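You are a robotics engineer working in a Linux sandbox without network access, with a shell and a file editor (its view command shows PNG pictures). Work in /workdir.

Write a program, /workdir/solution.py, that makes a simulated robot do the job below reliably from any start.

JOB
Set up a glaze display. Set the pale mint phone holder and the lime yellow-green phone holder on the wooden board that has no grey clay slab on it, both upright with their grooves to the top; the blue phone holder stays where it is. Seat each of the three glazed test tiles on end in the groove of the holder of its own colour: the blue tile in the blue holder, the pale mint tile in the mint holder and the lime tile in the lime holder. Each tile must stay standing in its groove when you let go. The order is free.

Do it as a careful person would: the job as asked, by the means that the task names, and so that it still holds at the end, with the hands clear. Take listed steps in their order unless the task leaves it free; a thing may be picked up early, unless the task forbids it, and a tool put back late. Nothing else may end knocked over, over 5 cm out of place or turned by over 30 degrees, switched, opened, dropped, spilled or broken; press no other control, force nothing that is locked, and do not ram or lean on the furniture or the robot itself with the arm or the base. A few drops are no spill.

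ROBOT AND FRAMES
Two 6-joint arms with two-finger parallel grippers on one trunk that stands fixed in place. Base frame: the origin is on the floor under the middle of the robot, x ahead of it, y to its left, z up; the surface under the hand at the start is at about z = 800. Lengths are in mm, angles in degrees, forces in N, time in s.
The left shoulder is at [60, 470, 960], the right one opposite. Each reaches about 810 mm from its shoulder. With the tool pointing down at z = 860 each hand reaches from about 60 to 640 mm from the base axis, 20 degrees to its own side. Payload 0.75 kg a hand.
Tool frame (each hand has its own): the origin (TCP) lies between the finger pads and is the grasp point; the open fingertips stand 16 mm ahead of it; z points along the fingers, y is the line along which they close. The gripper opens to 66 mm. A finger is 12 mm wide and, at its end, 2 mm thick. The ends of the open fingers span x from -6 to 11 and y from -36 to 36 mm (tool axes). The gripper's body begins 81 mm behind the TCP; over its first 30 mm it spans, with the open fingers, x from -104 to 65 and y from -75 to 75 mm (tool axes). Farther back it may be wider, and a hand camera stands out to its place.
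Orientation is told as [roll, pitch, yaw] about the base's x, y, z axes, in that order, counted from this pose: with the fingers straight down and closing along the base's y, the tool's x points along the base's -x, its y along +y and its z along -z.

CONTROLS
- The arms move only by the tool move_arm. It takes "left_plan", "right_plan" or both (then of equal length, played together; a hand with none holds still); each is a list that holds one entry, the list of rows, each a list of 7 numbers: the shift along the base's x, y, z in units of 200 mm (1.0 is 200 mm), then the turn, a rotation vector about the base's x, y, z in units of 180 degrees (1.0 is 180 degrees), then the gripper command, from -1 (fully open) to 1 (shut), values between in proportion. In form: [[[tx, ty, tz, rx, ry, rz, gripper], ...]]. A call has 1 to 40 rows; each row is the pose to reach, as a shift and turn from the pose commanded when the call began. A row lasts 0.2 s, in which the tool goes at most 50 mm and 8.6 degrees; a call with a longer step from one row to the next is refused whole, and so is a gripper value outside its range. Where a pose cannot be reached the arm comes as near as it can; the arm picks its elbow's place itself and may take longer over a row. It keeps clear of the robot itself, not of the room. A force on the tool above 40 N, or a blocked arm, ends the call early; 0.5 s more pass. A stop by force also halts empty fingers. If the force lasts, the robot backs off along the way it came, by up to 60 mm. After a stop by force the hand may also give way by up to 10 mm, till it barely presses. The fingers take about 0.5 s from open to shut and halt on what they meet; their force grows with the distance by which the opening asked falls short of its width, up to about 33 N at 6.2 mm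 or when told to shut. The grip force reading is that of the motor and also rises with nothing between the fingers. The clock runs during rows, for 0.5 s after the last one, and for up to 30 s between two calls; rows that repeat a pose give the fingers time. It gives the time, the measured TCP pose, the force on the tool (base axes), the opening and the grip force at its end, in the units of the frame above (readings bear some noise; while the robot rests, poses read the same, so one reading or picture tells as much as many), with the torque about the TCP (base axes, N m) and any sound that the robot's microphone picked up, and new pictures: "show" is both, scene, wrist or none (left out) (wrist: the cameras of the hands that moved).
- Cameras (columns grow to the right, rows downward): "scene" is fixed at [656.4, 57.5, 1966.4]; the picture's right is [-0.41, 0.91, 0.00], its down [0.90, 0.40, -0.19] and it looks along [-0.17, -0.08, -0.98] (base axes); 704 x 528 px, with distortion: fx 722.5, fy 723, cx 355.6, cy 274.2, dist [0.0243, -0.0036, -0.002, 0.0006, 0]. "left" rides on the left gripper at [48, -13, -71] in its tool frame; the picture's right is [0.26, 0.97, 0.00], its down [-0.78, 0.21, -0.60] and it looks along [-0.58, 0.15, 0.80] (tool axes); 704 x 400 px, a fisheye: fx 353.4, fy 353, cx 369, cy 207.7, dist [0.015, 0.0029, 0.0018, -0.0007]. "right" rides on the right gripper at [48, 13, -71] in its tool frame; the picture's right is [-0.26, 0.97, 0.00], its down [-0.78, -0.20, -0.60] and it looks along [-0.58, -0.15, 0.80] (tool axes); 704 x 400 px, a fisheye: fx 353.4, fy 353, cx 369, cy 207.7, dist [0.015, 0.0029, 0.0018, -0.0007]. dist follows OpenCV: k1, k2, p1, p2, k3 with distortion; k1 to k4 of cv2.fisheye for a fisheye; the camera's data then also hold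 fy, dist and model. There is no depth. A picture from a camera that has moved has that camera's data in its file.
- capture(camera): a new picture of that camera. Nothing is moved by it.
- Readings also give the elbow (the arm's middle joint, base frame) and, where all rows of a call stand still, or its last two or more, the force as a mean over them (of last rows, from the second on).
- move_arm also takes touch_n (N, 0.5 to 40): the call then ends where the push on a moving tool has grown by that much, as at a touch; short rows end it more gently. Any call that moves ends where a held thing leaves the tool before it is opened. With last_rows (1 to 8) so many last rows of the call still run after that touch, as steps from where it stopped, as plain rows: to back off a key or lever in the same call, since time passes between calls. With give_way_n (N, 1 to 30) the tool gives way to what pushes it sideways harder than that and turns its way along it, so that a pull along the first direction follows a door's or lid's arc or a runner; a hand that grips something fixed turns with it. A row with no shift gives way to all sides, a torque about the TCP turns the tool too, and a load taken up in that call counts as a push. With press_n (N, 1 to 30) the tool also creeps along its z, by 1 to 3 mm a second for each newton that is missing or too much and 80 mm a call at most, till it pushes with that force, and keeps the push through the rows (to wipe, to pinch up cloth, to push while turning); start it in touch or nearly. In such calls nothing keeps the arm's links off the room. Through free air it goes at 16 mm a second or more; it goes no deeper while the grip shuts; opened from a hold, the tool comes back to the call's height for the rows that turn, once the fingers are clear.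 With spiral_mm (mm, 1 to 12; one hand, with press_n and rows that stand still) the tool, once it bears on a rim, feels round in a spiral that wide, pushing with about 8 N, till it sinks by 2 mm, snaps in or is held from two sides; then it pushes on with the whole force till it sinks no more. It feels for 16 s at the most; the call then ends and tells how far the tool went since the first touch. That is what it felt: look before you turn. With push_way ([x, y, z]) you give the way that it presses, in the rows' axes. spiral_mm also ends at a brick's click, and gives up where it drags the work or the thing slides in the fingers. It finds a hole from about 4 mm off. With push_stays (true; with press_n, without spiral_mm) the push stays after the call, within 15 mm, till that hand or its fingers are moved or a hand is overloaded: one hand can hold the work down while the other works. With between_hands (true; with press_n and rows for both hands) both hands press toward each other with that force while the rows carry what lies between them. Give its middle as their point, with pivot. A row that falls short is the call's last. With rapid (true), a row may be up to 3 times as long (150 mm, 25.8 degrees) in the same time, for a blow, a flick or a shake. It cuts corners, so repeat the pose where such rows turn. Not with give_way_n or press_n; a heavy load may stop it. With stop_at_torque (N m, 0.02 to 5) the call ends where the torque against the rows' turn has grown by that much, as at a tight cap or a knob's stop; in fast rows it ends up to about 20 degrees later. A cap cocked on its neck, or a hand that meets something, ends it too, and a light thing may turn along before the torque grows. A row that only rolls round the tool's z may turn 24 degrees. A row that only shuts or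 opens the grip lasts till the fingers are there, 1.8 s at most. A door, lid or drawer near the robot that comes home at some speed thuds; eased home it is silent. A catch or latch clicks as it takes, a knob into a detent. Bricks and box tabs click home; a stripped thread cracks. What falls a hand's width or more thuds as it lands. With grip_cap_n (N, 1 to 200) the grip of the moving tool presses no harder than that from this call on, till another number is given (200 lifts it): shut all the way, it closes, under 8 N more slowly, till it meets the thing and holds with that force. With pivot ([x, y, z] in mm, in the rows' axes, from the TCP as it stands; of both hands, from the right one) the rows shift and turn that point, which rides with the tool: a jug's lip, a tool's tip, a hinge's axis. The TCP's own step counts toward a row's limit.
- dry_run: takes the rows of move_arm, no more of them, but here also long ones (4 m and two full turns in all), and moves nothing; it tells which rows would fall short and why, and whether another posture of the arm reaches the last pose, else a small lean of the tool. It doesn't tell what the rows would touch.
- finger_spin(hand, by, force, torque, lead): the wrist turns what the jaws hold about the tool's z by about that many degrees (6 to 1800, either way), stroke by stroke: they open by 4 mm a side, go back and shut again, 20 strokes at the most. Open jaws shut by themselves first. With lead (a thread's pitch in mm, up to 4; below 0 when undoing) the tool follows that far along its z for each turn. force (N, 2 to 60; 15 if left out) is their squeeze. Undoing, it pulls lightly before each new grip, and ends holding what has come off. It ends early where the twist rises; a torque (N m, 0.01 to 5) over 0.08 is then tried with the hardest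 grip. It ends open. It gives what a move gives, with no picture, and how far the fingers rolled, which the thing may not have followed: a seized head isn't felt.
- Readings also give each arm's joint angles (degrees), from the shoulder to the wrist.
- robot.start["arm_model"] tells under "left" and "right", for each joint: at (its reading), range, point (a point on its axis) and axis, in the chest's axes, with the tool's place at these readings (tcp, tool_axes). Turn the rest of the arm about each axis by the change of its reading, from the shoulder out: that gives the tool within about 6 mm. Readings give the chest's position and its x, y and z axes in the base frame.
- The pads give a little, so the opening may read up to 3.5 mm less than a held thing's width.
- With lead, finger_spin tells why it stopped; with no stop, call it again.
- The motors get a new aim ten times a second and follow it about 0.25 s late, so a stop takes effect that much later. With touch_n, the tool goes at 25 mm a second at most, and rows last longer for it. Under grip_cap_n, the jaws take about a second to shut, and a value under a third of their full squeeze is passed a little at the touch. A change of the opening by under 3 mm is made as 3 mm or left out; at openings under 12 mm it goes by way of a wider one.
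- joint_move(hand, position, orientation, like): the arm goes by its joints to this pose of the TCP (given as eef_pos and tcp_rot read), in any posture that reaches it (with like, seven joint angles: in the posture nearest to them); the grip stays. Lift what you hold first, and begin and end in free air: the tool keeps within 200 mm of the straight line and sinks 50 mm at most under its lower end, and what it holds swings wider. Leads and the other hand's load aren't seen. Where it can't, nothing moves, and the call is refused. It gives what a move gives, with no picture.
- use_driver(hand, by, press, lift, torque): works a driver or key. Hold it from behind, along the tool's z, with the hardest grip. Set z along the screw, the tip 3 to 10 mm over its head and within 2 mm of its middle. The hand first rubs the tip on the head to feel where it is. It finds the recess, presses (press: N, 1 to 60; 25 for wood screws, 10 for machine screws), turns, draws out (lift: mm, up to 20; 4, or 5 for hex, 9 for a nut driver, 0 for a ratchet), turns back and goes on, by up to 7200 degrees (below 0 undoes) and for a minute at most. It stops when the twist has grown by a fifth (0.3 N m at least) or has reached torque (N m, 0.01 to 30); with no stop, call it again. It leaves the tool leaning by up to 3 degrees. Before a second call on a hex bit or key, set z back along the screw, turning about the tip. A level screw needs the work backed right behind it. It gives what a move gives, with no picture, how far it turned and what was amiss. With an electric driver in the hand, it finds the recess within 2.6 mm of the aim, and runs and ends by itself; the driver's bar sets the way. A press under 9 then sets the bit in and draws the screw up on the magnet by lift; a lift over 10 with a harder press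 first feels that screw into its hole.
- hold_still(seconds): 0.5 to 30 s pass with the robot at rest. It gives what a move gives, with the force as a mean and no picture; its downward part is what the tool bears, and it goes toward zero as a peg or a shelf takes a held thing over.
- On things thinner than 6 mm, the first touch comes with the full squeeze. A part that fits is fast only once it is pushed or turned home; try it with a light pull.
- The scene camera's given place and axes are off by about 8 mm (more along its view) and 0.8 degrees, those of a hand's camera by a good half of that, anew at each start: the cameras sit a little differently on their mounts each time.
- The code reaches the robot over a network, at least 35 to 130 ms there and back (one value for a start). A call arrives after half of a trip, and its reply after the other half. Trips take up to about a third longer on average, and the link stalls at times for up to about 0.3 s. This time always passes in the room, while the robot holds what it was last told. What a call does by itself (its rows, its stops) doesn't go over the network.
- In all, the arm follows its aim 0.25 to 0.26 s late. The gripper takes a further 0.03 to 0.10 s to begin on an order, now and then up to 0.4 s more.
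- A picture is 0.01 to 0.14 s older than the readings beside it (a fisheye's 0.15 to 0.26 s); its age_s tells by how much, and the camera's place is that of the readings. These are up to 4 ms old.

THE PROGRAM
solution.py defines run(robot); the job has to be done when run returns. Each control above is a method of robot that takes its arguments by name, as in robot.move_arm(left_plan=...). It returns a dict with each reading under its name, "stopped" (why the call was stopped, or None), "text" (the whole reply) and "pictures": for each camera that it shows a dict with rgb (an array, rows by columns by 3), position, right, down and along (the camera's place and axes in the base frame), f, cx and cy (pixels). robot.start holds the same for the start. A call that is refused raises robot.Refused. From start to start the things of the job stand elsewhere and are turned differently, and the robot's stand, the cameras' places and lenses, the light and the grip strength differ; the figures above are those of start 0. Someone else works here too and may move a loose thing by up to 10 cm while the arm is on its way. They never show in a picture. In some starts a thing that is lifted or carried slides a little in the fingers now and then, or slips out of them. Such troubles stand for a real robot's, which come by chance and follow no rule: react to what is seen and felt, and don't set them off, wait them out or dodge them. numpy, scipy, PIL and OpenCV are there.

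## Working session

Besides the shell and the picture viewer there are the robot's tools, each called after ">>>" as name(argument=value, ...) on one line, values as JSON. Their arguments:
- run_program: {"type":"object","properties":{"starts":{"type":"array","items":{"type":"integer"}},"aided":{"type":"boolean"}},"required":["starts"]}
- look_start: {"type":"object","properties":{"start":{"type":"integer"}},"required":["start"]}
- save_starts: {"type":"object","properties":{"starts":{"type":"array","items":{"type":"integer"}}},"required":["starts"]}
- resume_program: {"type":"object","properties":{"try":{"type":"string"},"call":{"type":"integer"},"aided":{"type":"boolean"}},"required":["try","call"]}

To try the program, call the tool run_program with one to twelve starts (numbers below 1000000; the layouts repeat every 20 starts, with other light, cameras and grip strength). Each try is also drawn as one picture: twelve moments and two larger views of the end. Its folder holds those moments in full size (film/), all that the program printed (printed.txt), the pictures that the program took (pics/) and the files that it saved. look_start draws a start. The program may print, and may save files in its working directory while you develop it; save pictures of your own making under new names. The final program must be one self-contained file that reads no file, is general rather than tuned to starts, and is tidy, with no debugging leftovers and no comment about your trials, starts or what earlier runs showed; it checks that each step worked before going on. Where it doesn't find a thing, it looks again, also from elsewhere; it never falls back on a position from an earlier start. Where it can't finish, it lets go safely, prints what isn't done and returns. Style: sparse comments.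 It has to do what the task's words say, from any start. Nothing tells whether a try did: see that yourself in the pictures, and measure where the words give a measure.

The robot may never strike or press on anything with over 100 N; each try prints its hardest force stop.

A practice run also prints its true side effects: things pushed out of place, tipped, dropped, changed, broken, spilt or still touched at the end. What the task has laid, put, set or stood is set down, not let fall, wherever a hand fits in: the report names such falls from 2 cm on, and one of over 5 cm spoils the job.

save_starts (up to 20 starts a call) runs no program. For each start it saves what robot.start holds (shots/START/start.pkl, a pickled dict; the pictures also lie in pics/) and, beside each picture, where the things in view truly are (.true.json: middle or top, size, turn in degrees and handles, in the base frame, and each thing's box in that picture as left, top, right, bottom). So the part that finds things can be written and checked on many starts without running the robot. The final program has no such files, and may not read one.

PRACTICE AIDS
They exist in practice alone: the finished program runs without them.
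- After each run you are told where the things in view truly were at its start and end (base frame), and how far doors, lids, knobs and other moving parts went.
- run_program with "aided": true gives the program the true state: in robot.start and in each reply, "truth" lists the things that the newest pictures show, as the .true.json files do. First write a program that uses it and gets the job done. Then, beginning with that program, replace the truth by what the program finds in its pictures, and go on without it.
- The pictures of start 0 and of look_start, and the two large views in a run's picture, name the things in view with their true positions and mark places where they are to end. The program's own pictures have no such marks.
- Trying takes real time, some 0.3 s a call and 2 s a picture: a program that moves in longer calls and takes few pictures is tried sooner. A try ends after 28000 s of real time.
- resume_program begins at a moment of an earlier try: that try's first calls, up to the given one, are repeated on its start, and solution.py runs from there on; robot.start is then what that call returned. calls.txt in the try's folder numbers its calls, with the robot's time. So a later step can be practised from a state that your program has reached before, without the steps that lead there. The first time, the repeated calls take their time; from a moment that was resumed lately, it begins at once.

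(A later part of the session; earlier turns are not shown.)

View /workdir/view/w.png

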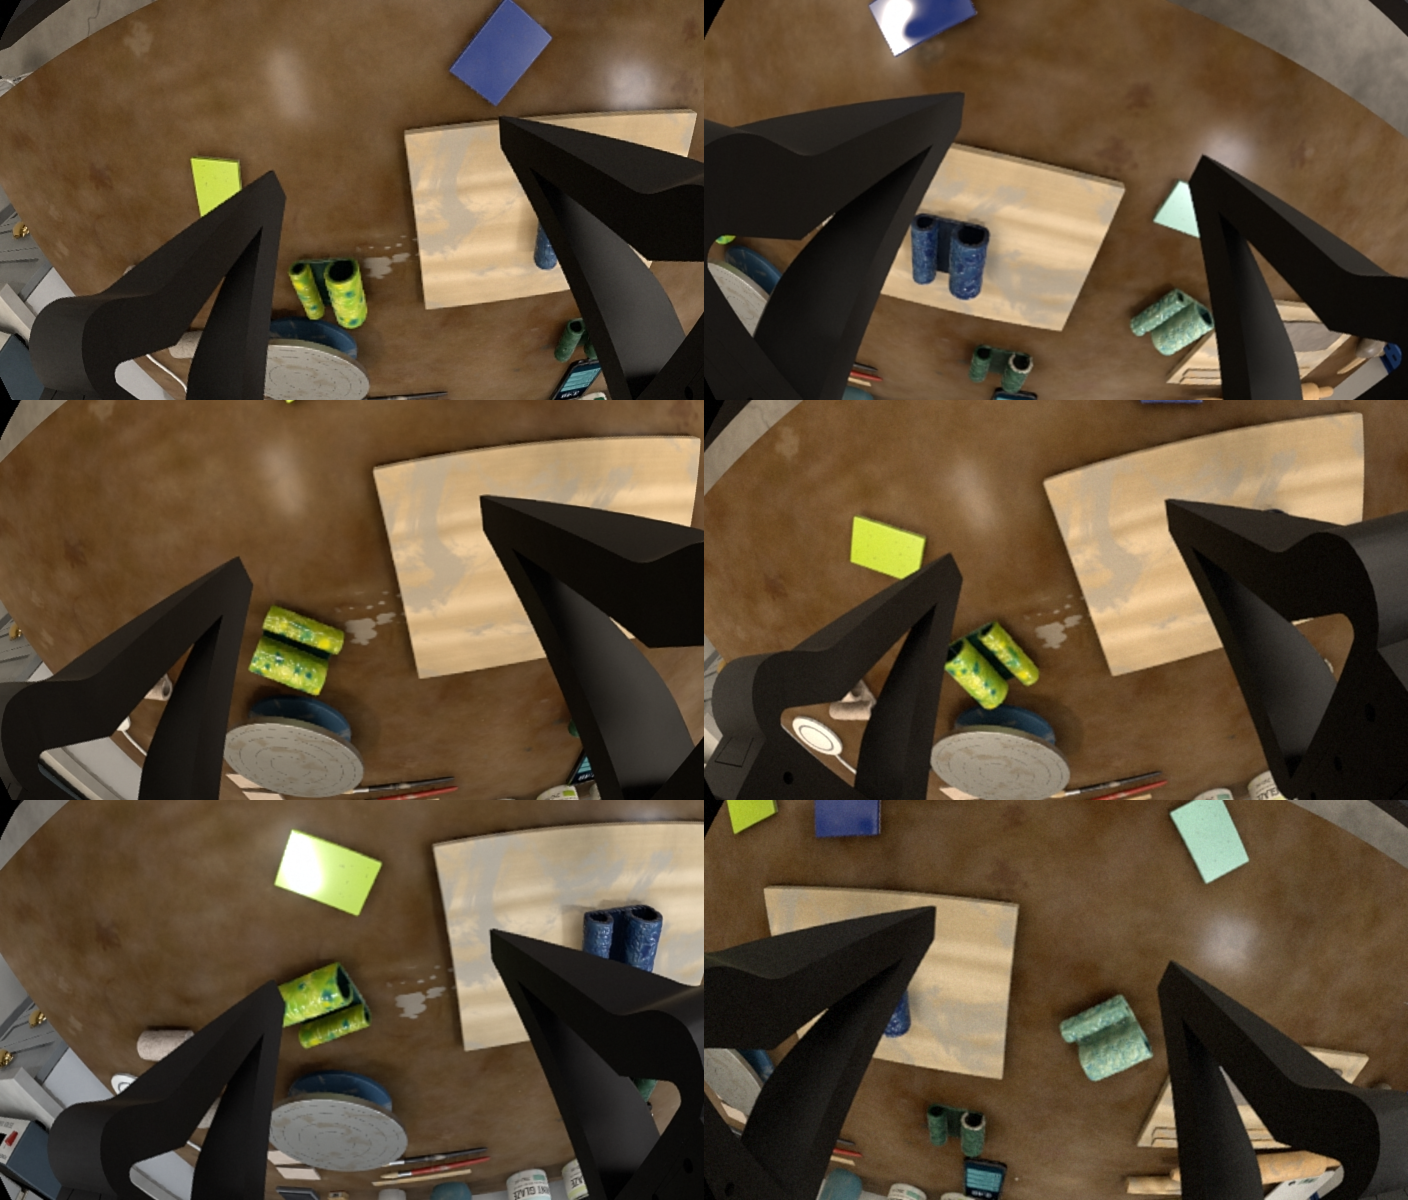

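```bash
cd /workdir; cat > dev/lib.py <<'E'
import numpy as np, cv2, pickle, time
from scipy.spatial.transform import Rotation as Rot
R0=np.diag([-1.,1.,-1.])
def rpy2R(r): return Rot.from_euler('xyz',r,degrees=True).as_matrix()@R0
def R2rpy(R): return Rot.from_matrix(R@R0).as_euler('xyz',degrees=True)
def rv(v): return Rot.from_rotvec(v).as_matrix()
def logR(R): return Rot.from_matrix(R).as_rotvec()
def pose(r,h): return np.array(r[h+'_eef_pos'],float),rpy2R(r[h+'_tcp_rot'])
def camR(p):
    R=np.column_stack([p['right'],p['down'],p['along']]); u,_,vt=np.linalg.svd(R); return u@vt
def proj_c(p,X):
    X=np.asarray(X,float); k=p['dist']
    if p['model']=='fisheye':
        r=np.hypot(X[...,0],X[...,1])+1e-12; t=np.arctan2(r,X[...,2]); t2=t*t
        d=t*(1+t2*(k[0]+t2*(k[1]+t2*(k[2]+t2*k[3]))))/r
        x,y=X[...,0]*d,X[...,1]*d
    else:
        a,b=X[...,0]/X[...,2],X[...,1]/X[...,2]; r2=a*a+b*b; d=1+r2*(k[0]+r2*(k[1]+r2*k[4]))
        x=a*d+2*k[2]*a*b+k[3]*(r2+2*a*a); y=b*d+k[2]*(r2+2*b*b)+2*k[3]*a*b
    return np.stack([p['f']*x+p['cx'],p['fy']*y+p['cy']],-1)
def proj(p,X,pos=None,R=None):
    if pos is None: pos,R=p['position'],camR(p)
    return proj_c(p,(np.asarray(X,float)-pos)@R)
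def rays(p,uv):
    uv=np.asarray(uv,float); k=p['dist']
    x=(uv[...,0]-p['cx'])/p['f']; y=(uv[...,1]-p['cy'])/p['fy']
    if p['model']=='fisheye':
        d=np.hypot(x,y)+1e-12; t=d.copy()
        for _ in range(8):
            t2=t*t; t=d/(1+t2*(k[0]+t2*(k[1]+t2*(k[2]+t2*k[3]))))
        return np.stack([np.sin(t)*x/d,np.sin(t)*y/d,np.cos(t)],-1)
    a,b=x.copy(),y.copy()
    for _ in range(8):
        r2=a*a+b*b; d=1+r2*(k[0]+r2*(k[1]+r2*k[4]))
        a,b=(x-2*k[2]*a*b-k[3]*(r2+2*a*a))/d,(y-k[2]*(r2+2*b*b)-2*k[3]*a*b)/d
    v=np.stack([a,b,np.ones_like(a)],-1); return v/np.linalg.norm(v,axis=-1,keepdims=True)
def toolR(az,tilt,camlow=True):
    a,t=np.radians([az,tilt]); u=np.array([np.cos(a),np.sin(a),0]); z=u*np.sin(t)-np.array([0,0,np.cos(t)])
    x=-u*np.cos(t)-np.array([0,0,np.sin(t)])
    if not camlow: x=-x
    return np.column_stack([x,np.cross(z,x),z])
class Kin:
    def __init__(s,m,chest):
        s.q0=np.radians(m['at']); s.pt=np.array(m['point'])+chest; s.ax=np.array(m['axis'],float)
        n=np.linalg.norm(s.ax,axis=1); s.ax[n>0]/=n[n>0,None]
        s.tcp=np.array(m['tcp'])+chest; u,_,vt=np.linalg.svd(np.array(m['tool_axes']).T); s.R=u@vt
        s.lim=np.radians(m['range'])
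    def fk(s,q):
        R=np.eye(3);t=np.zeros(3);P=[];A=[]
        for i in range(7):
            P.append(R@s.pt[i]+t);A.append(R@s.ax[i])
            Ri=rv(s.ax[i]*(q[i]-s.q0[i])); t=t+R@(s.pt[i]-Ri@s.pt[i]); R=R@Ri
        return R@s.tcp+t,R@s.R,np.array(P),np.array(A)
class Dev:
    def __init__(s,robot):
        s.r=robot; s.last=robot.start; s.log=[('start',robot.start)]; s.g={'left':-1,'right':-1}
    def note(s,tag,r):
        s.last=r; s.log.append((tag,r)); return r
    def go(s,h,p,R,g=None,show=None,tag='',hold=2,step=30,**kw):
        if g is not None: s.g[h]=g
        p0,Ra=pose(s.last,h); d=np.array(p)-p0; w=logR(R@Ra.T)
        n=int(max(1,np.ceil(np.linalg.norm(d)/step),np.ceil(np.degrees(np.linalg.norm(w))/8)))
        rows=[list(d*min(1,(i+1)/n)/200)+list(w*min(1,(i+1)/n)/np.pi)+[s.g[h]] for i in range(n+hold)]
        if show: kw['show']=show
        r=s.r.move_arm(**{h+'_plan':[rows]},**kw)
        p1,R1=pose(r,h)
        print(tag,h,'t',r['time'],'err',np.round(p1-p,1),np.round(np.degrees(logR(R1@R.T)),1),'F',r[h+'_ft_force'],'w',r[h+'_gripper_width'],r[h+'_grasp_force'],'q',r[h+'_joint angles'],r['stopped'])
        return s.note(tag,r)
    def save(s): pickle.dump(s.log,open('log.pkl','wb'))
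E
cat > dev/e1.py <<'E'
def run(robot):
    D=Dev(robot)
    print(robot.start.keys())
    print(robot.start['truth'] if 'truth' in robot.start else None)
    try:
        r=robot.dry_run(right_plan=[[[2,0,0,0,0,0,-1],[3,0,0,0,0,0,-1]]]); print(r)
        for g in (-1,-0.5,0,0.5,1,-1):
            r=D.go('right',[400,-100,1000],toolR(0,0),g=g,show='wrist',tag='fing',hold=4)
        print(r['text'])
        for p,az,t,cl in [([400,-100,940],0,0,1),([400,-200,940],30,0,1),([450,-100,940],60,0,1),([450,-100,940],0,-20,1),([450,-150,940],90,20,1),([450,-80,940],30,40,1),([400,-200,900],30,40,1),
                          ([450,-250,900],16,20,1),([500,-270,900],16,0,1),([520,-200,940],90,-20,1),([500,-120,960],90,10,0),([500,-80,960],90,45,0),([500,-50,920],90,45,0),([500,-50,900],90,45,0),([500,-80,960],90,45,0),([450,-150,960],130,0,1),([400,-200,960],30,0,1),([350,-300,940],0,0,1),([400,-100,940],0,0,1)]:
            D.go('right',p,toolR(az,t,cl),tag='mv')
            D.go('right',p,toolR(az,t,cl),show='both',tag='pic')
        r=robot.joint_move(hand='right',position=[300,-300,1000],orientation=[0,0,0]); D.note('jm',r); print(r['text'])
        r=robot.capture(camera='right'); D.note('cap',r); print(r['text'], r.keys())
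        r=robot.hold_still(seconds=1); print(r['text'])
    finally:
        D.save()
E
cat dev/lib.py dev/e1.py > solution.py
python3 - <<'E'
import sys; sys.path.insert(0,'dev')
from lib import *
for s in range(6):
    st=pickle.load(open(f'shots/{s}/start.pkl','rb'))
    for h in ('left','right'):
        p,R=pose(st,h); c=st['pictures'][h]
        print(s,h,np.round(R.T@(c['position']-p),1),np.round(R.T@c['along'],3),np.round(R.T@c['right'],3))
E
```

```text
0 left [ 47.5 -12.7 -71.1] [-0.577  0.153  0.802] [0.257 0.966 0.   ]
0 right [ 47.8  13.  -70.3] [-0.577 -0.153  0.802] [-0.255  0.967  0.001]
1 left [ 47.9 -12.5 -70.9] [-0.576  0.152  0.803] [ 0.255  0.967 -0.   ]
1 right [ 48.3  13.  -70.6] [-0.576 -0.152  0.803] [-0.256  0.967 -0.001]
2 left [ 48.2 -12.4 -71. ] [-0.578  0.15   0.802] [0.254 0.967 0.002]
2 right [ 48.4  13.  -70.4] [-0.577 -0.154  0.802] [-0.257  0.966  0.   ]
3 left [ 48.  -12.4 -71. ] [-0.577  0.153  0.802] [ 0.256  0.967 -0.001]
3 right [ 48.3  12.6 -70.2] [-0.578 -0.151  0.802] [-0.255  0.967 -0.002]
4 left [ 47.8 -12.6 -70.9] [-0.577  0.153  0.802] [ 0.256  0.967 -0.   ]
4 right [ 48.   12.9 -70.3] [-0.576 -0.152  0.803] [-0.257  0.966 -0.001]
5 left [ 48.3 -12.7 -70.9] [-0.577  0.151  0.802] [0.257 0.966 0.003]
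5 right [ 47.9  12.9 -70. ] [-0.577 -0.154  0.802] [-0.256  0.967  0.002]
```

>>> run_program(starts=[0], aided=true)

```text
start 0: the program ran to its end; ended at 75 s after 48 calls; force stops 0; side effects: none; picture: runs/002_start0/film.png
truly, at the start (base frame, mm): mint phone holder middle [634.0, 205.0, 820.0], turned -51.0 degrees; ware board top [500.0, -50.0, 812.0], turned -90.0 degrees; lime green phone holder middle [551.0, -261.0, 820.0], turned 106.0 degrees; blue test tile middle [260.0, -51.0, 803.0], turned 119.0 degrees; blue phone holder groove top [500.0, -50.0, 817.0], turned -90.0 degrees; mint test tile middle [304.0, 70.0, 803.0], turned 67.0 degrees; mint phone holder groove top [639.0, 199.0, 806.0], turned -51.0 degrees; lime test tile middle [463.0, -389.0, 803.0], turned -171.0 degrees; lime green phone holder groove top [549.0, -254.0, 805.0], turned 106.0 degrees; needle tool middle [400.0, 734.0, 805.0], turned -90.0 degrees; clay lump middle [587.0, 748.0, 821.0]; clay slab middle [570.0, 480.0, 815.0]; blue phone holder middle [500.0, -45.0, 830.0], turned -90.0 degrees; ware board middle [500.0, -50.0, 806.0], turned -90.0 degrees; slab board middle [615.0, 480.0, 806.0], turned -90.0 degrees; wooden pottery rib middle [681.0, 829.0, 802.0], turned -15.0 degrees
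truly, at the end (base frame, mm): mint phone holder middle [634.0, 205.0, 820.0], turned -51.0 degrees; ware board top [500.0, -50.0, 812.0], turned -90.0 degrees; lime green phone holder middle [551.0, -261.0, 820.0], turned 106.0 degrees; blue test tile middle [260.0, -51.0, 803.0], turned 119.0 degrees; blue phone holder groove top [500.0, -50.0, 817.0], turned -90.0 degrees; mint test tile middle [304.0, 70.0, 803.0], turned 67.0 degrees; mint phone holder groove top [639.0, 199.0, 806.0], turned -51.0 degrees; lime test tile middle [463.0, -389.0, 803.0], turned -171.0 degrees; lime green phone holder groove top [549.0, -254.0, 805.0], turned 106.0 degrees; needle tool middle [400.0, 734.0, 805.0], turned -90.0 degrees; clay lump middle [587.0, 748.0, 821.0]; clay slab middle [570.0, 480.0, 815.0]; blue phone holder middle [500.0, -45.0, 830.0], turned -90.0 degrees; ware board middle [500.0, -50.0, 806.0], turned -90.0 degrees; slab board middle [615.0, 480.0, 806.0], turned -90.0 degrees; wooden pottery rib middle [681.0, 829.0, 802.0], turned -15.0 degrees
truly, parts that move: banding wheel turns from 0 (shut) to 360 (open) degrees: 0 at the start, 0 to 0 on the way, 0 at the end
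 -5.1] w 65.8 0.0 q [40.8, 33.3, 0.0, 60.2, -3.1, 89.7, -89.9] None
pic right t 60.1 err [1.  1.2 2.8] [ 0.  -0.4 -0.7] F [19.5, 17.4, 3.0] w 65.8 0.0 q [39.5, 31.1, 0.0, 63.4, -0.3, 85.2, -89.8] None
mv right t 63.8 err [1.6 1.2 5.4] [-3.5  0.   0.4] F [14.8, 13.9, 1.0] w 65.8 0.1 q [39.7, 18.2, 0.0, 83.6, -2.7, 80.4, 9.7] None
pic right t 65.0 err [-1.5 -1.3  0. ] [-0.5  0.2 -0.6] F [15.1, 12.8, 2.6] w 65.8 0.1 q [38.5, 16.5, 0.0, 87.2, -0.3, 76.8, 9.1] None
mv right t 66.8 err [-1.1  0.8  6.5] [-0.4 -0.8  0.4] F [13.4, 9.9, 1.0] w 65.8 0.0 q [31.1, -0.5, 0.0, 112.9, -0.8, 67.2, 30.9] None
pic right t 68.0 err [0.5 0.1 5. ] [ 0.4 -0.8 -0.1] F [8.5, 6.0, 3.5] w 65.8 0.0 q [30.4, -0.5, 0.0, 113.3, 0.0, 66.4, 30.4] None
mv right t 70.5 err [ 0.  -4.8 -2.2] [-0.1 -0.4 -0.3] F [-14.8, -17.5, -4.0] w 65.8 0.2 q [47.2, 30.3, 0.0, 69.6, -0.3, 80.0, 47.6] None
pic right t 71.7 err [ 1.5 -0.3  0.5] [-0.2 -0.1 -0.2] F [-15.9, -17.7, -4.2] w 65.8 0.1 q [47.3, 31.3, 0.0, 67.3, -0.2, 81.5, 47.5] None
time: 73.4
left_eef_pos: [355.6, 679.2, 990.5]
left_tcp_rot: [-1.4, 1.7, 0.0]
left_ft_force: [0.7, 0.8, 0.7]
left_wrist_torque: [0.03, 0.0, 0.01]
left_gripper_width: 66.0
left_grasp_force: 0.0
left_joint angles: [-35.4, 3.4, 0.0, 99.3, 0.1, 79.6, -35.4]
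left_elbow: [123.2, 514.9, 1256.0]
right_eef_pos: [300.6, -298.7, 992.7]
right_tcp_rot: [-0.9, 1.3, 0.0]
right_ft_force: [10.7, 9.8, 3.9]
right_wrist_torque: [-0.27, 0.21, 0.0]
right_gripper_width: 65.8
right_grasp_force: 0.0
right_joint angles: [35.4, -9.4, 0.0, 113.5, 0.0, 77.4, 35.4]
right_elbow: [68.1, -463.9, 1265.9]
chest position: [0.0, 0.0, 960.1]
chest axes: [[1.0, 0.0, 0.0], [0.0, 1.0, 0.0], [0.0, 0.0, 1.0]]
taken dict_keys(['stopped', 'text', 'taken', 'truth', 'pictures'])
time: 75.1
left_eef_pos: [355.6, 679.2, 990.5]
left_tcp_rot: [-1.4, 1.7, 0.0]
left_ft_force: [0.5, -0.5, 0.3]
left_mean force: [-0.17, -0.04, 0.16]
left_wrist_torque: [0.02, 0.02, 0.01]
left_gripper_width: 66.0
left_grasp_force: 0.0
left_joint angles: [-35.4, 3.4, 0.0, 99.3, 0.1, 79.6, -35.4]
left_elbow: [123.2, 514.9, 1256.0]
right_eef_pos: [300.0, -299.3, 992.6]
right_tcp_rot: [-0.9, 1.3, 0.0]
right_ft_force: [10.2, 8.7, 2.9]
right_mean force: [11.0, 9.21, 3.33]
right_wrist_torque: [-0.25, 0.19, 0.0]
right_gripper_width: 65.8
right_grasp_force: 0.0
right_joint angles: [35.4, -9.5, 0.0, 113.7, 0.0, 77.4, 35.4]
right_elbow: [68.1, -465.1, 1266.1]
chest position: [0.0, 0.0, 960.1]
chest axes: [[1.0, 0.0, 0.0], [0.0, 1.0, 0.0], [0.0, 0.0, 1.0]]
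```

```bash
cd /workdir; ls runs/002_start0 runs/002_start0/pics | head -30; tail -n +3 runs/002_start0/printed.txt | cut -c1-330 | head -70; head -5 runs/002_start0/calls.txt | cut -c1-300
```

```text
runs/002_start0:
calls.txt
film
film.png
log.pkl
pics
printed.txt
solution.py

runs/002_start0/pics:
000_left.json
000_left.png
000_right.json
000_right.png
000_scene.json
000_scene.png
002_right.json
002_right.png
003_right.json
003_right.png
004_right.json
004_right.png
006_right.json
006_right.png
007_right.json
007_right.png
008_right.json
008_right.png
011_right.json
011_right.png
{'stopped': None, 'text': 'right hand would fall short: row 1, 2 (row 1: the arm is stretched; short by 212.0 mm and 0.0 degrees; no clear posture reaches the last pose from here)', 'right hand would fall short': 'row 1, 2 (row 1: the arm is stretched; short by 212.0 mm and 0.0 degrees; no clear posture reaches the last pose fro
fing right t 2.5 err [-4.  -1.5 -0.6] [-0.2 -0.1  0.1] F [-16.3, -16.3, -6.6] w 66.0 0.0 q [47.7, 29.4, 0.0, 59.3, -0.1, 91.4, 47.6] None
fing right t 4.1 err [1.  0.9 0.8] [0.4 0.  0.1] F [-16.2, -17.2, -7.5] w 49.9 0.0 q [47.3, 30.4, 0.0, 57.3, 0.3, 92.0, 47.2] None
fing right t 5.8 err [1.5 0.5 0.1] [0.1 0.1 0.1] F [-6.2, -6.8, -1.6] w 32.9 0.0 q [47.3, 30.7, 0.0, 57.0, 0.2, 92.4, 47.2] None
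fing right t 7.4 err [ 2.1 -0.3 -0.3] [-0.1 -0.1  0.1] F [4.3, 3.9, 4.5] w 17.0 0.0 q [47.3, 30.7, 0.0, 57.1, -0.1, 92.3, 47.2] None
fing right t 9.0 err [ 0.6  0.1 -4.1] [-0.3  0.1 -0.4] F [10.0, 9.9, 6.5] w 0.0 25.4 q [47.4, 30.6, 0.0, 57.9, -0.1, 91.9, 47.8] None
fing right t 10.7 err [-0.8 -0.2 -4.1] [-0.4  0.5 -0.1] F [1.4, -0.6, -0.5] w 65.8 0.1 q [47.4, 30.7, 0.0, 57.8, 0.2, 92.2, 47.5] None
time: 10.7
left_eef_pos: [355.6, 679.4, 990.8]
left_tcp_rot: [-1.3, 1.7, 0.0]
left_ft_force: [0.0, -0.8, 0.8]
left_mean force: [-0.07, -0.43, 0.05]
left_wrist_torque: [0.1, -0.01, -0.03]
left_gripper_width: 66.0
left_grasp_force: 0.0
left_joint angles: [-35.3, 3.4, 0.0, 99.2, 0.1, 79.5, -35.4]
left_elbow: [123.2, 514.9, 1256.0]
right_eef_pos: [399.2, -100.2, 995.9]
right_tcp_rot: [-0.4, 0.5, -0.1]
right_ft_force: [1.4, -0.6, -0.5]
right_mean force: [0.65, 0.76, -1.11]
right_wrist_torque: [-0.2, 0.05, -0.01]
right_gripper_width: 65.8
right_grasp_force: 0.1
right_joint angles: [47.4, 30.7, 0.0, 57.8, 0.2, 92.2, 47.5]
right_elbow: [198.0, -320.0, 1188.0]
right joints allow a turn about the tool's z of: [120.0, -220.0]
chest position: [0.0, 0.0, 960.1]
chest axes: [[1.0, 0.0, 0.0], [0.0, 1.0, 0.0], [0.0, 0.0, 1.0]]
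mv right t 12.1 err [-0.8 -1.   4.6] [ 0.5 -0.3  0.1] F [10.8, 10.1, 4.2] w 65.8 0.1 q [47.4, 30.3, 0.0, 68.3, 0.1, 81.0, 47.2] None
pic right t 13.3 err [-0.9 -1.3  3.9] [ 0.2 -0.5  0. ] F [-8.1, -10.0, -0.3] w 65.8 0.1 q [47.5, 30.3, 0.0, 68.4, -0.2, 80.8, 47.5] None
mv right t 15.2 err [ -1.4   2.3 -11.5] [-0.8  1.7 -0.2] F [15.9, 13.0, 0.0] w 65.8 0.1 q [38.6, 19.6, 0.0, 88.8, 0.5, 73.5, 8.6] None
pic right t 16.4 err [ 0.6  1.5 -0.8] [-0.2  0.3  0.3] F [12.8, 10.9, 0.7] w 65.8 0.0 q [38.5, 18.1, 0.0, 88.9, 0.1, 73.4, 8.1] None
mv right t 18.3 err [ 0.5 -5.1 10.8] [ 1.6 -0.1 -0.3] F [-13.9, -14.9, -3.7] w 65.8 0.0 q [42.6, 37.6, 0.0, 54.5, 1.1, 86.7, -17.1] None
pic right t 19.5 err [-0.9  0.6  0.4] [ 0.2 -0.2  0.2] F [-18.2, -18.2, -4.4] w 65.8 0.0 q [43.6, 39.5, 0.0, 53.0, 0.0, 87.2, -16.7] None
mv right t 21.4 err [ -1.2   1.8 -10.6] [ 1.9 -5.2 19.1] F [8.5, 7.5, 1.5] w 65.8 0.1 q [41.4, 60.6, 0.0, 16.4, 7.1, 116.0, 24.4] None
pic right t 22.4 err [-0.4  1.8  8.5] [ 2.6 -5.8 12.5] F [-0.6, -0.2, 2.8] w 65.8 0.1 q [40.6, 60.2, 0.0, 13.4, 9.3, 117.7, 31.2] None
mv right t 25.6 err [ -6.8  -4.1 -26.2] [-2.7  3.1 -0.1] F [-1.0, -0.6, -8.2] w 65.8 0.0 q [33.1, 26.3, 0.0, 82.8, 17.8, 64.8, -63.1] None
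pic right t 26.8 err [1.3 2.  0.1] [ 0.  -0.   0.1] F [-0.2, -0.4, -8.6] w 65.8 0.1 q [33.0, 24.3, 0.0, 81.3, 18.5, 64.4, -63.8] None
mv right t 29.5 err [ 3.5 -2.5 20.6] [-2.2 -2.4 -1.4] F [-9.8, -14.8, -1.3] w 65.8 0.1 q [50.4, 18.8, 0.0, 93.5, -30.7, 33.3, 41.2] None
pic right t 30.7 err [1.1 4.8 5.2] [ 0.7 -0.6 -0. ] F [0.6, 3.3, 5.2] w 65.8 0.0 q [49.7, 20.0, 0.0, 94.8, -26.9, 28.7, 39.3] None
mv right t 32.8 err [ -1.4  -3.2 -12.9] [-1.3  1.4  0.1] F [11.1, 11.8, -3.6] w 65.8 0.1 q [41.7, 6.5, 0.0, 127.2, -40.0, 11.6, 48.3] None
pic right t 34.0 err [ 1.1 -2.3  0. ] [-0.  0.  0.] F [9.8, 8.8, -5.6] w 65.8 0.0 q [41.5, 4.8, 0.0, 127.3, -40.7, 11.3, 49.0] None
mv right t 35.8 err [-5.   3.3 10.1] [ 0.5 -1.2  0.3] F [-13.3, -7.4, -1.2] w 65.8 0.0 q [32.7, 10.6, 0.0, 108.9, -8.9, 40.3, 22.1] None
pic right t 37.0 err [ 1.2 -0.3 -1.2] [ 0.3  0.2 -0.3] F [-13.8, -7.8, -1.7] w 65.8 0.0 q [31.5, 12.8, 0.0, 107.7, -7.6, 40.5, 20.8] None
mv right t 38.7 err [ 0.4  1.4 -1. ] [-0.1 -0.1  0.1] F [-19.0, -7.7, -1.9] w 65.8 0.1 q [24.6, 29.4, 0.0, 78.8, -0.1, 71.8, 8.6] None
pic right t 39.9 err [ 0.4  0.6 -1. ] [-0.1 -0.  -0. ] F [-10.5, -3.5, -1.3] w 65.8 0.1 q [24.5, 29.4, 0.0, 78.8, -0.1, 71.9, 8.5] None
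mv right t 42.9 err [ 4.5 -1.2  4.4] [ 0.9  0.3 -0.8] F [3.2, 2.7, 5.6] w 65.8 0.1 q [35.6, 53.7, 0.0, 28.0, -16.1, 109.4, -57.5] None
pic right t 44.1 err [-0.4 -1.  -5.7] [-0.5  0.8  0.1] F [12.4, 8.9, 6.3] w 65.8 0.1 q [36.2, 52.6, 0.0, 32.3, -16.7, 107.5, -57.3] None
mv right t 48.2 err [  2.3 -24.7 -26.8] [ -3.4  -3.1 -56.2] F [-3.1, -1.7, -8.7] w 65.8 0.2 q [38.0, 35.6, 0.0, 61.9, -4.9, 74.3, -175.1] None
pic right t 49.0 err [  2.4 -24.7 -26.3] [ -3.3  -3.  -56.2] F [-3.0, -2.8, -7.7] w 65.8 0.0 q [38.0, 35.6, 0.0, 61.9, -4.9, 74.3, -175.1] None
mv right t 49.9 err [  4.  -63.1 -25.7] [-34.8  14.  -55.5] F [23.4, 17.2, 1.8] w 65.8 0.1 q [38.0, 35.5, 0.0, 62.0, -4.8, 73.6, -175.2] None
pic right t 50.7 err [  2.8 -60.1 -24.7] [-34.   13.6 -55.1] F [23.6, 16.5, 1.1] w 65.8 0.1 q [38.3, 35.0, 0.0, 62.6, -4.7, 72.6, -175.3] None
mv right t 51.5 err [  2.4 -88.3  14.8] [-33.6  13.6 -55. ] F [22.5, 16.9, 2.2] w 65.8 0.2 q [38.4, 34.9, 0.0, 63.0, -4.5, 72.1, -175.3] None
pic right t 52.4 err [  0.4 -86.4  14.2] [-33.2  12.9 -54.7] F [19.3, 13.9, 1.1] w 65.8 0.1 q [38.8, 34.4, 0.0, 64.0, -4.8, 70.9, -175.2] None
mv right t 53.2 err [ -0.2 -84.4  33.9] [-32.9  12.9 -54.5] F [21.2, 17.1, 1.8] w 65.8 0.1 q [38.9, 34.3, 0.0, 64.3, -4.7, 70.4, -175.3] None
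pic right t 54.0 err [ -1.  -82.7  33.1] [-32.6  12.8 -54.3] F [22.3, 16.5, 0.8] w 65.8 0.1 q [39.1, 34.3, 0.0, 64.5, -4.6, 70.0, -175.3] None
mv right t 54.9 err [ -2.6 -50.4 -27.3] [-31.9  12.4 -54. ] F [21.2, 16.9, 1.7] w 65.8 0.1 q [39.4, 33.7, 0.0, 65.7, -4.6, 68.6, -175.3] None
pic right t 55.7 err [ -2.7 -49.4 -26.4] [-31.5  12.5 -53.9] F [21.7, 16.4, 0.9] w 65.8 0.1 q [39.4, 33.6, 0.0, 65.7, -4.4, 68.4, -175.3] None
mv right t 58.9 err [-2.2  0.7  0.9] [-4.4  0.3  0.8] F [2.7, 3.8, -5.1] w 65.8 0.0 q [40.8, 33.3, 0.0, 60.2, -3.1, 89.7, -89.9] None
pic right t 60.1 err [1.  1.2 2.8] [ 0.  -0.4 -0.7] F [19.5, 17.4, 3.0] w 65.8 0.0 q [39.5, 31.1, 0.0, 63.4, -0.3, 85.2, -89.8] None
mv right t 63.8 err [1.6 1.2 5.4] [-3.5  0.   0.4] F [14.8, 13.9, 1.0] w 65.8 0.1 q [39.7, 18.2, 0.0, 83.6, -2.7, 80.4, 9.7] None
pic right t 65.0 err [-1.5 -1.3  0. ] [-0.5  0.2 -0.6] F [15.1, 12.8, 2.6] w 65.8 0.1 q [38.5, 16.5, 0.0, 87.2, -0.3, 76.8, 9.1] None
mv right t 66.8 err [-1.1  0.8  6.5] [-0.4 -0.8  0.4] F [13.4, 9.9, 1.0] w 65.8 0.0 q [31.1, -0.5, 0.0, 112.9, -0.8, 67.2, 30.9] None
pic right t 68.0 err [0.5 0.1 5. ] [ 0.4 -0.8 -0.1] F [8.5, 6.0, 3.5] w 65.8 0.0 q [30.4, -0.5, 0.0, 113.3, 0.0, 66.4, 30.4] None
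mv right t 70.5 err [ 0.  -4.8 -2.2] [-0.1 -0.4 -0.3] F [-14.8, -17.5, -4.0] w 65.8 0.2 q [47.2, 30.3, 0.0, 69.6, -0.3, 80.0, 47.6] None
pic right t 71.7 err [ 1.5 -0.3  0.5] [-0.2 -0.1 -0.2] F [-15.9, -17.7, -4.2] w 65.8 0.1 q [47.3, 31.3, 0.0, 67.3, -0.2, 81.5, 47.5] None
time: 73.4
left_eef_pos: [355.6, 679.2, 990.5]
left_tcp_rot: [-1.4, 1.7, 0.0]
1 0.1 s dry_run
2 2.5 s move_arm
3 4.1 s move_arm
4 5.8 s move_arm
5 7.4 s move_arm
```

```bash
cd /workdir; cat > dev/mont.py <<'E'
import sys,pickle,numpy as np,cv2
def mont(ims,cols,path,scale=1):
    ims=[cv2.resize(i,None,fx=scale,fy=scale,interpolation=cv2.INTER_AREA if scale<1 else cv2.INTER_CUBIC) for i in ims]
    H=max(i.shape[0] for i in ims);W=max(i.shape[1] for i in ims)
    ims=[np.pad(i,((0,H-i.shape[0]),(0,W-i.shape[1]),(0,0))) for i in ims]
    while len(ims)%cols: ims.append(np.zeros_like(ims[0]))
    cv2.imwrite(path,np.vstack([np.hstack(ims[i:i+cols]) for i in range(0,len(ims),cols)])[:,:,::-1])
def lab(im,t):
    im=im.copy(); cv2.putText(im,str(t),(5,20),0,0.7,(255,0,0),2); return im
E
python3 - <<'E'
import sys; sys.path.insert(0,'dev')
from lib import *; from mont import *
L=pickle.load(open('runs/002_start0/log.pkl','rb'))
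print([(i,t,list(r['pictures'].keys())) for i,(t,r) in enumerate(L) if r['pictures']])
idx=[3,5,8,10,12,16,18,20,22,24,26,44]
mont([lab(L[i][1]['pictures']['right']['rgb'],i) for i in idx[:6]],2,'view/a.png')
mont([lab(L[i][1]['pictures']['right']['rgb'],i) for i in idx[6:]],2,'view/b.png')
E
```

```text
[(0, 'start', ['scene', 'right', 'left']), (1, 'fing', ['right']), (2, 'fing', ['right']), (3, 'fing', ['right']), (4, 'fing', ['right']), (5, 'fing', ['right']), (6, 'fing', ['right']), (8, 'pic', ['scene', 'right']), (10, 'pic', ['scene', 'right']), (12, 'pic', ['scene', 'right']), (14, 'pic', ['scene', 'right']), (16, 'pic', ['scene', 'right']), (18, 'pic', ['scene', 'right']), (20, 'pic', ['scene', 'right']), (22, 'pic', ['scene', 'right']), (24, 'pic', ['scene', 'right']), (26, 'pic', ['scene', 'right']), (28, 'pic', ['scene', 'right']), (30, 'pic', ['scene', 'right']), (32, 'pic', ['scene', 'right']), (34, 'pic', ['scene', 'right']), (36, 'pic', ['scene', 'right']), (38, 'pic', ['scene', 'right']), (40, 'pic', ['scene', 'right']), (42, 'pic', ['scene', 'right']), (44, 'pic', ['scene', 'right']), (46, 'cap', ['right'])]
```

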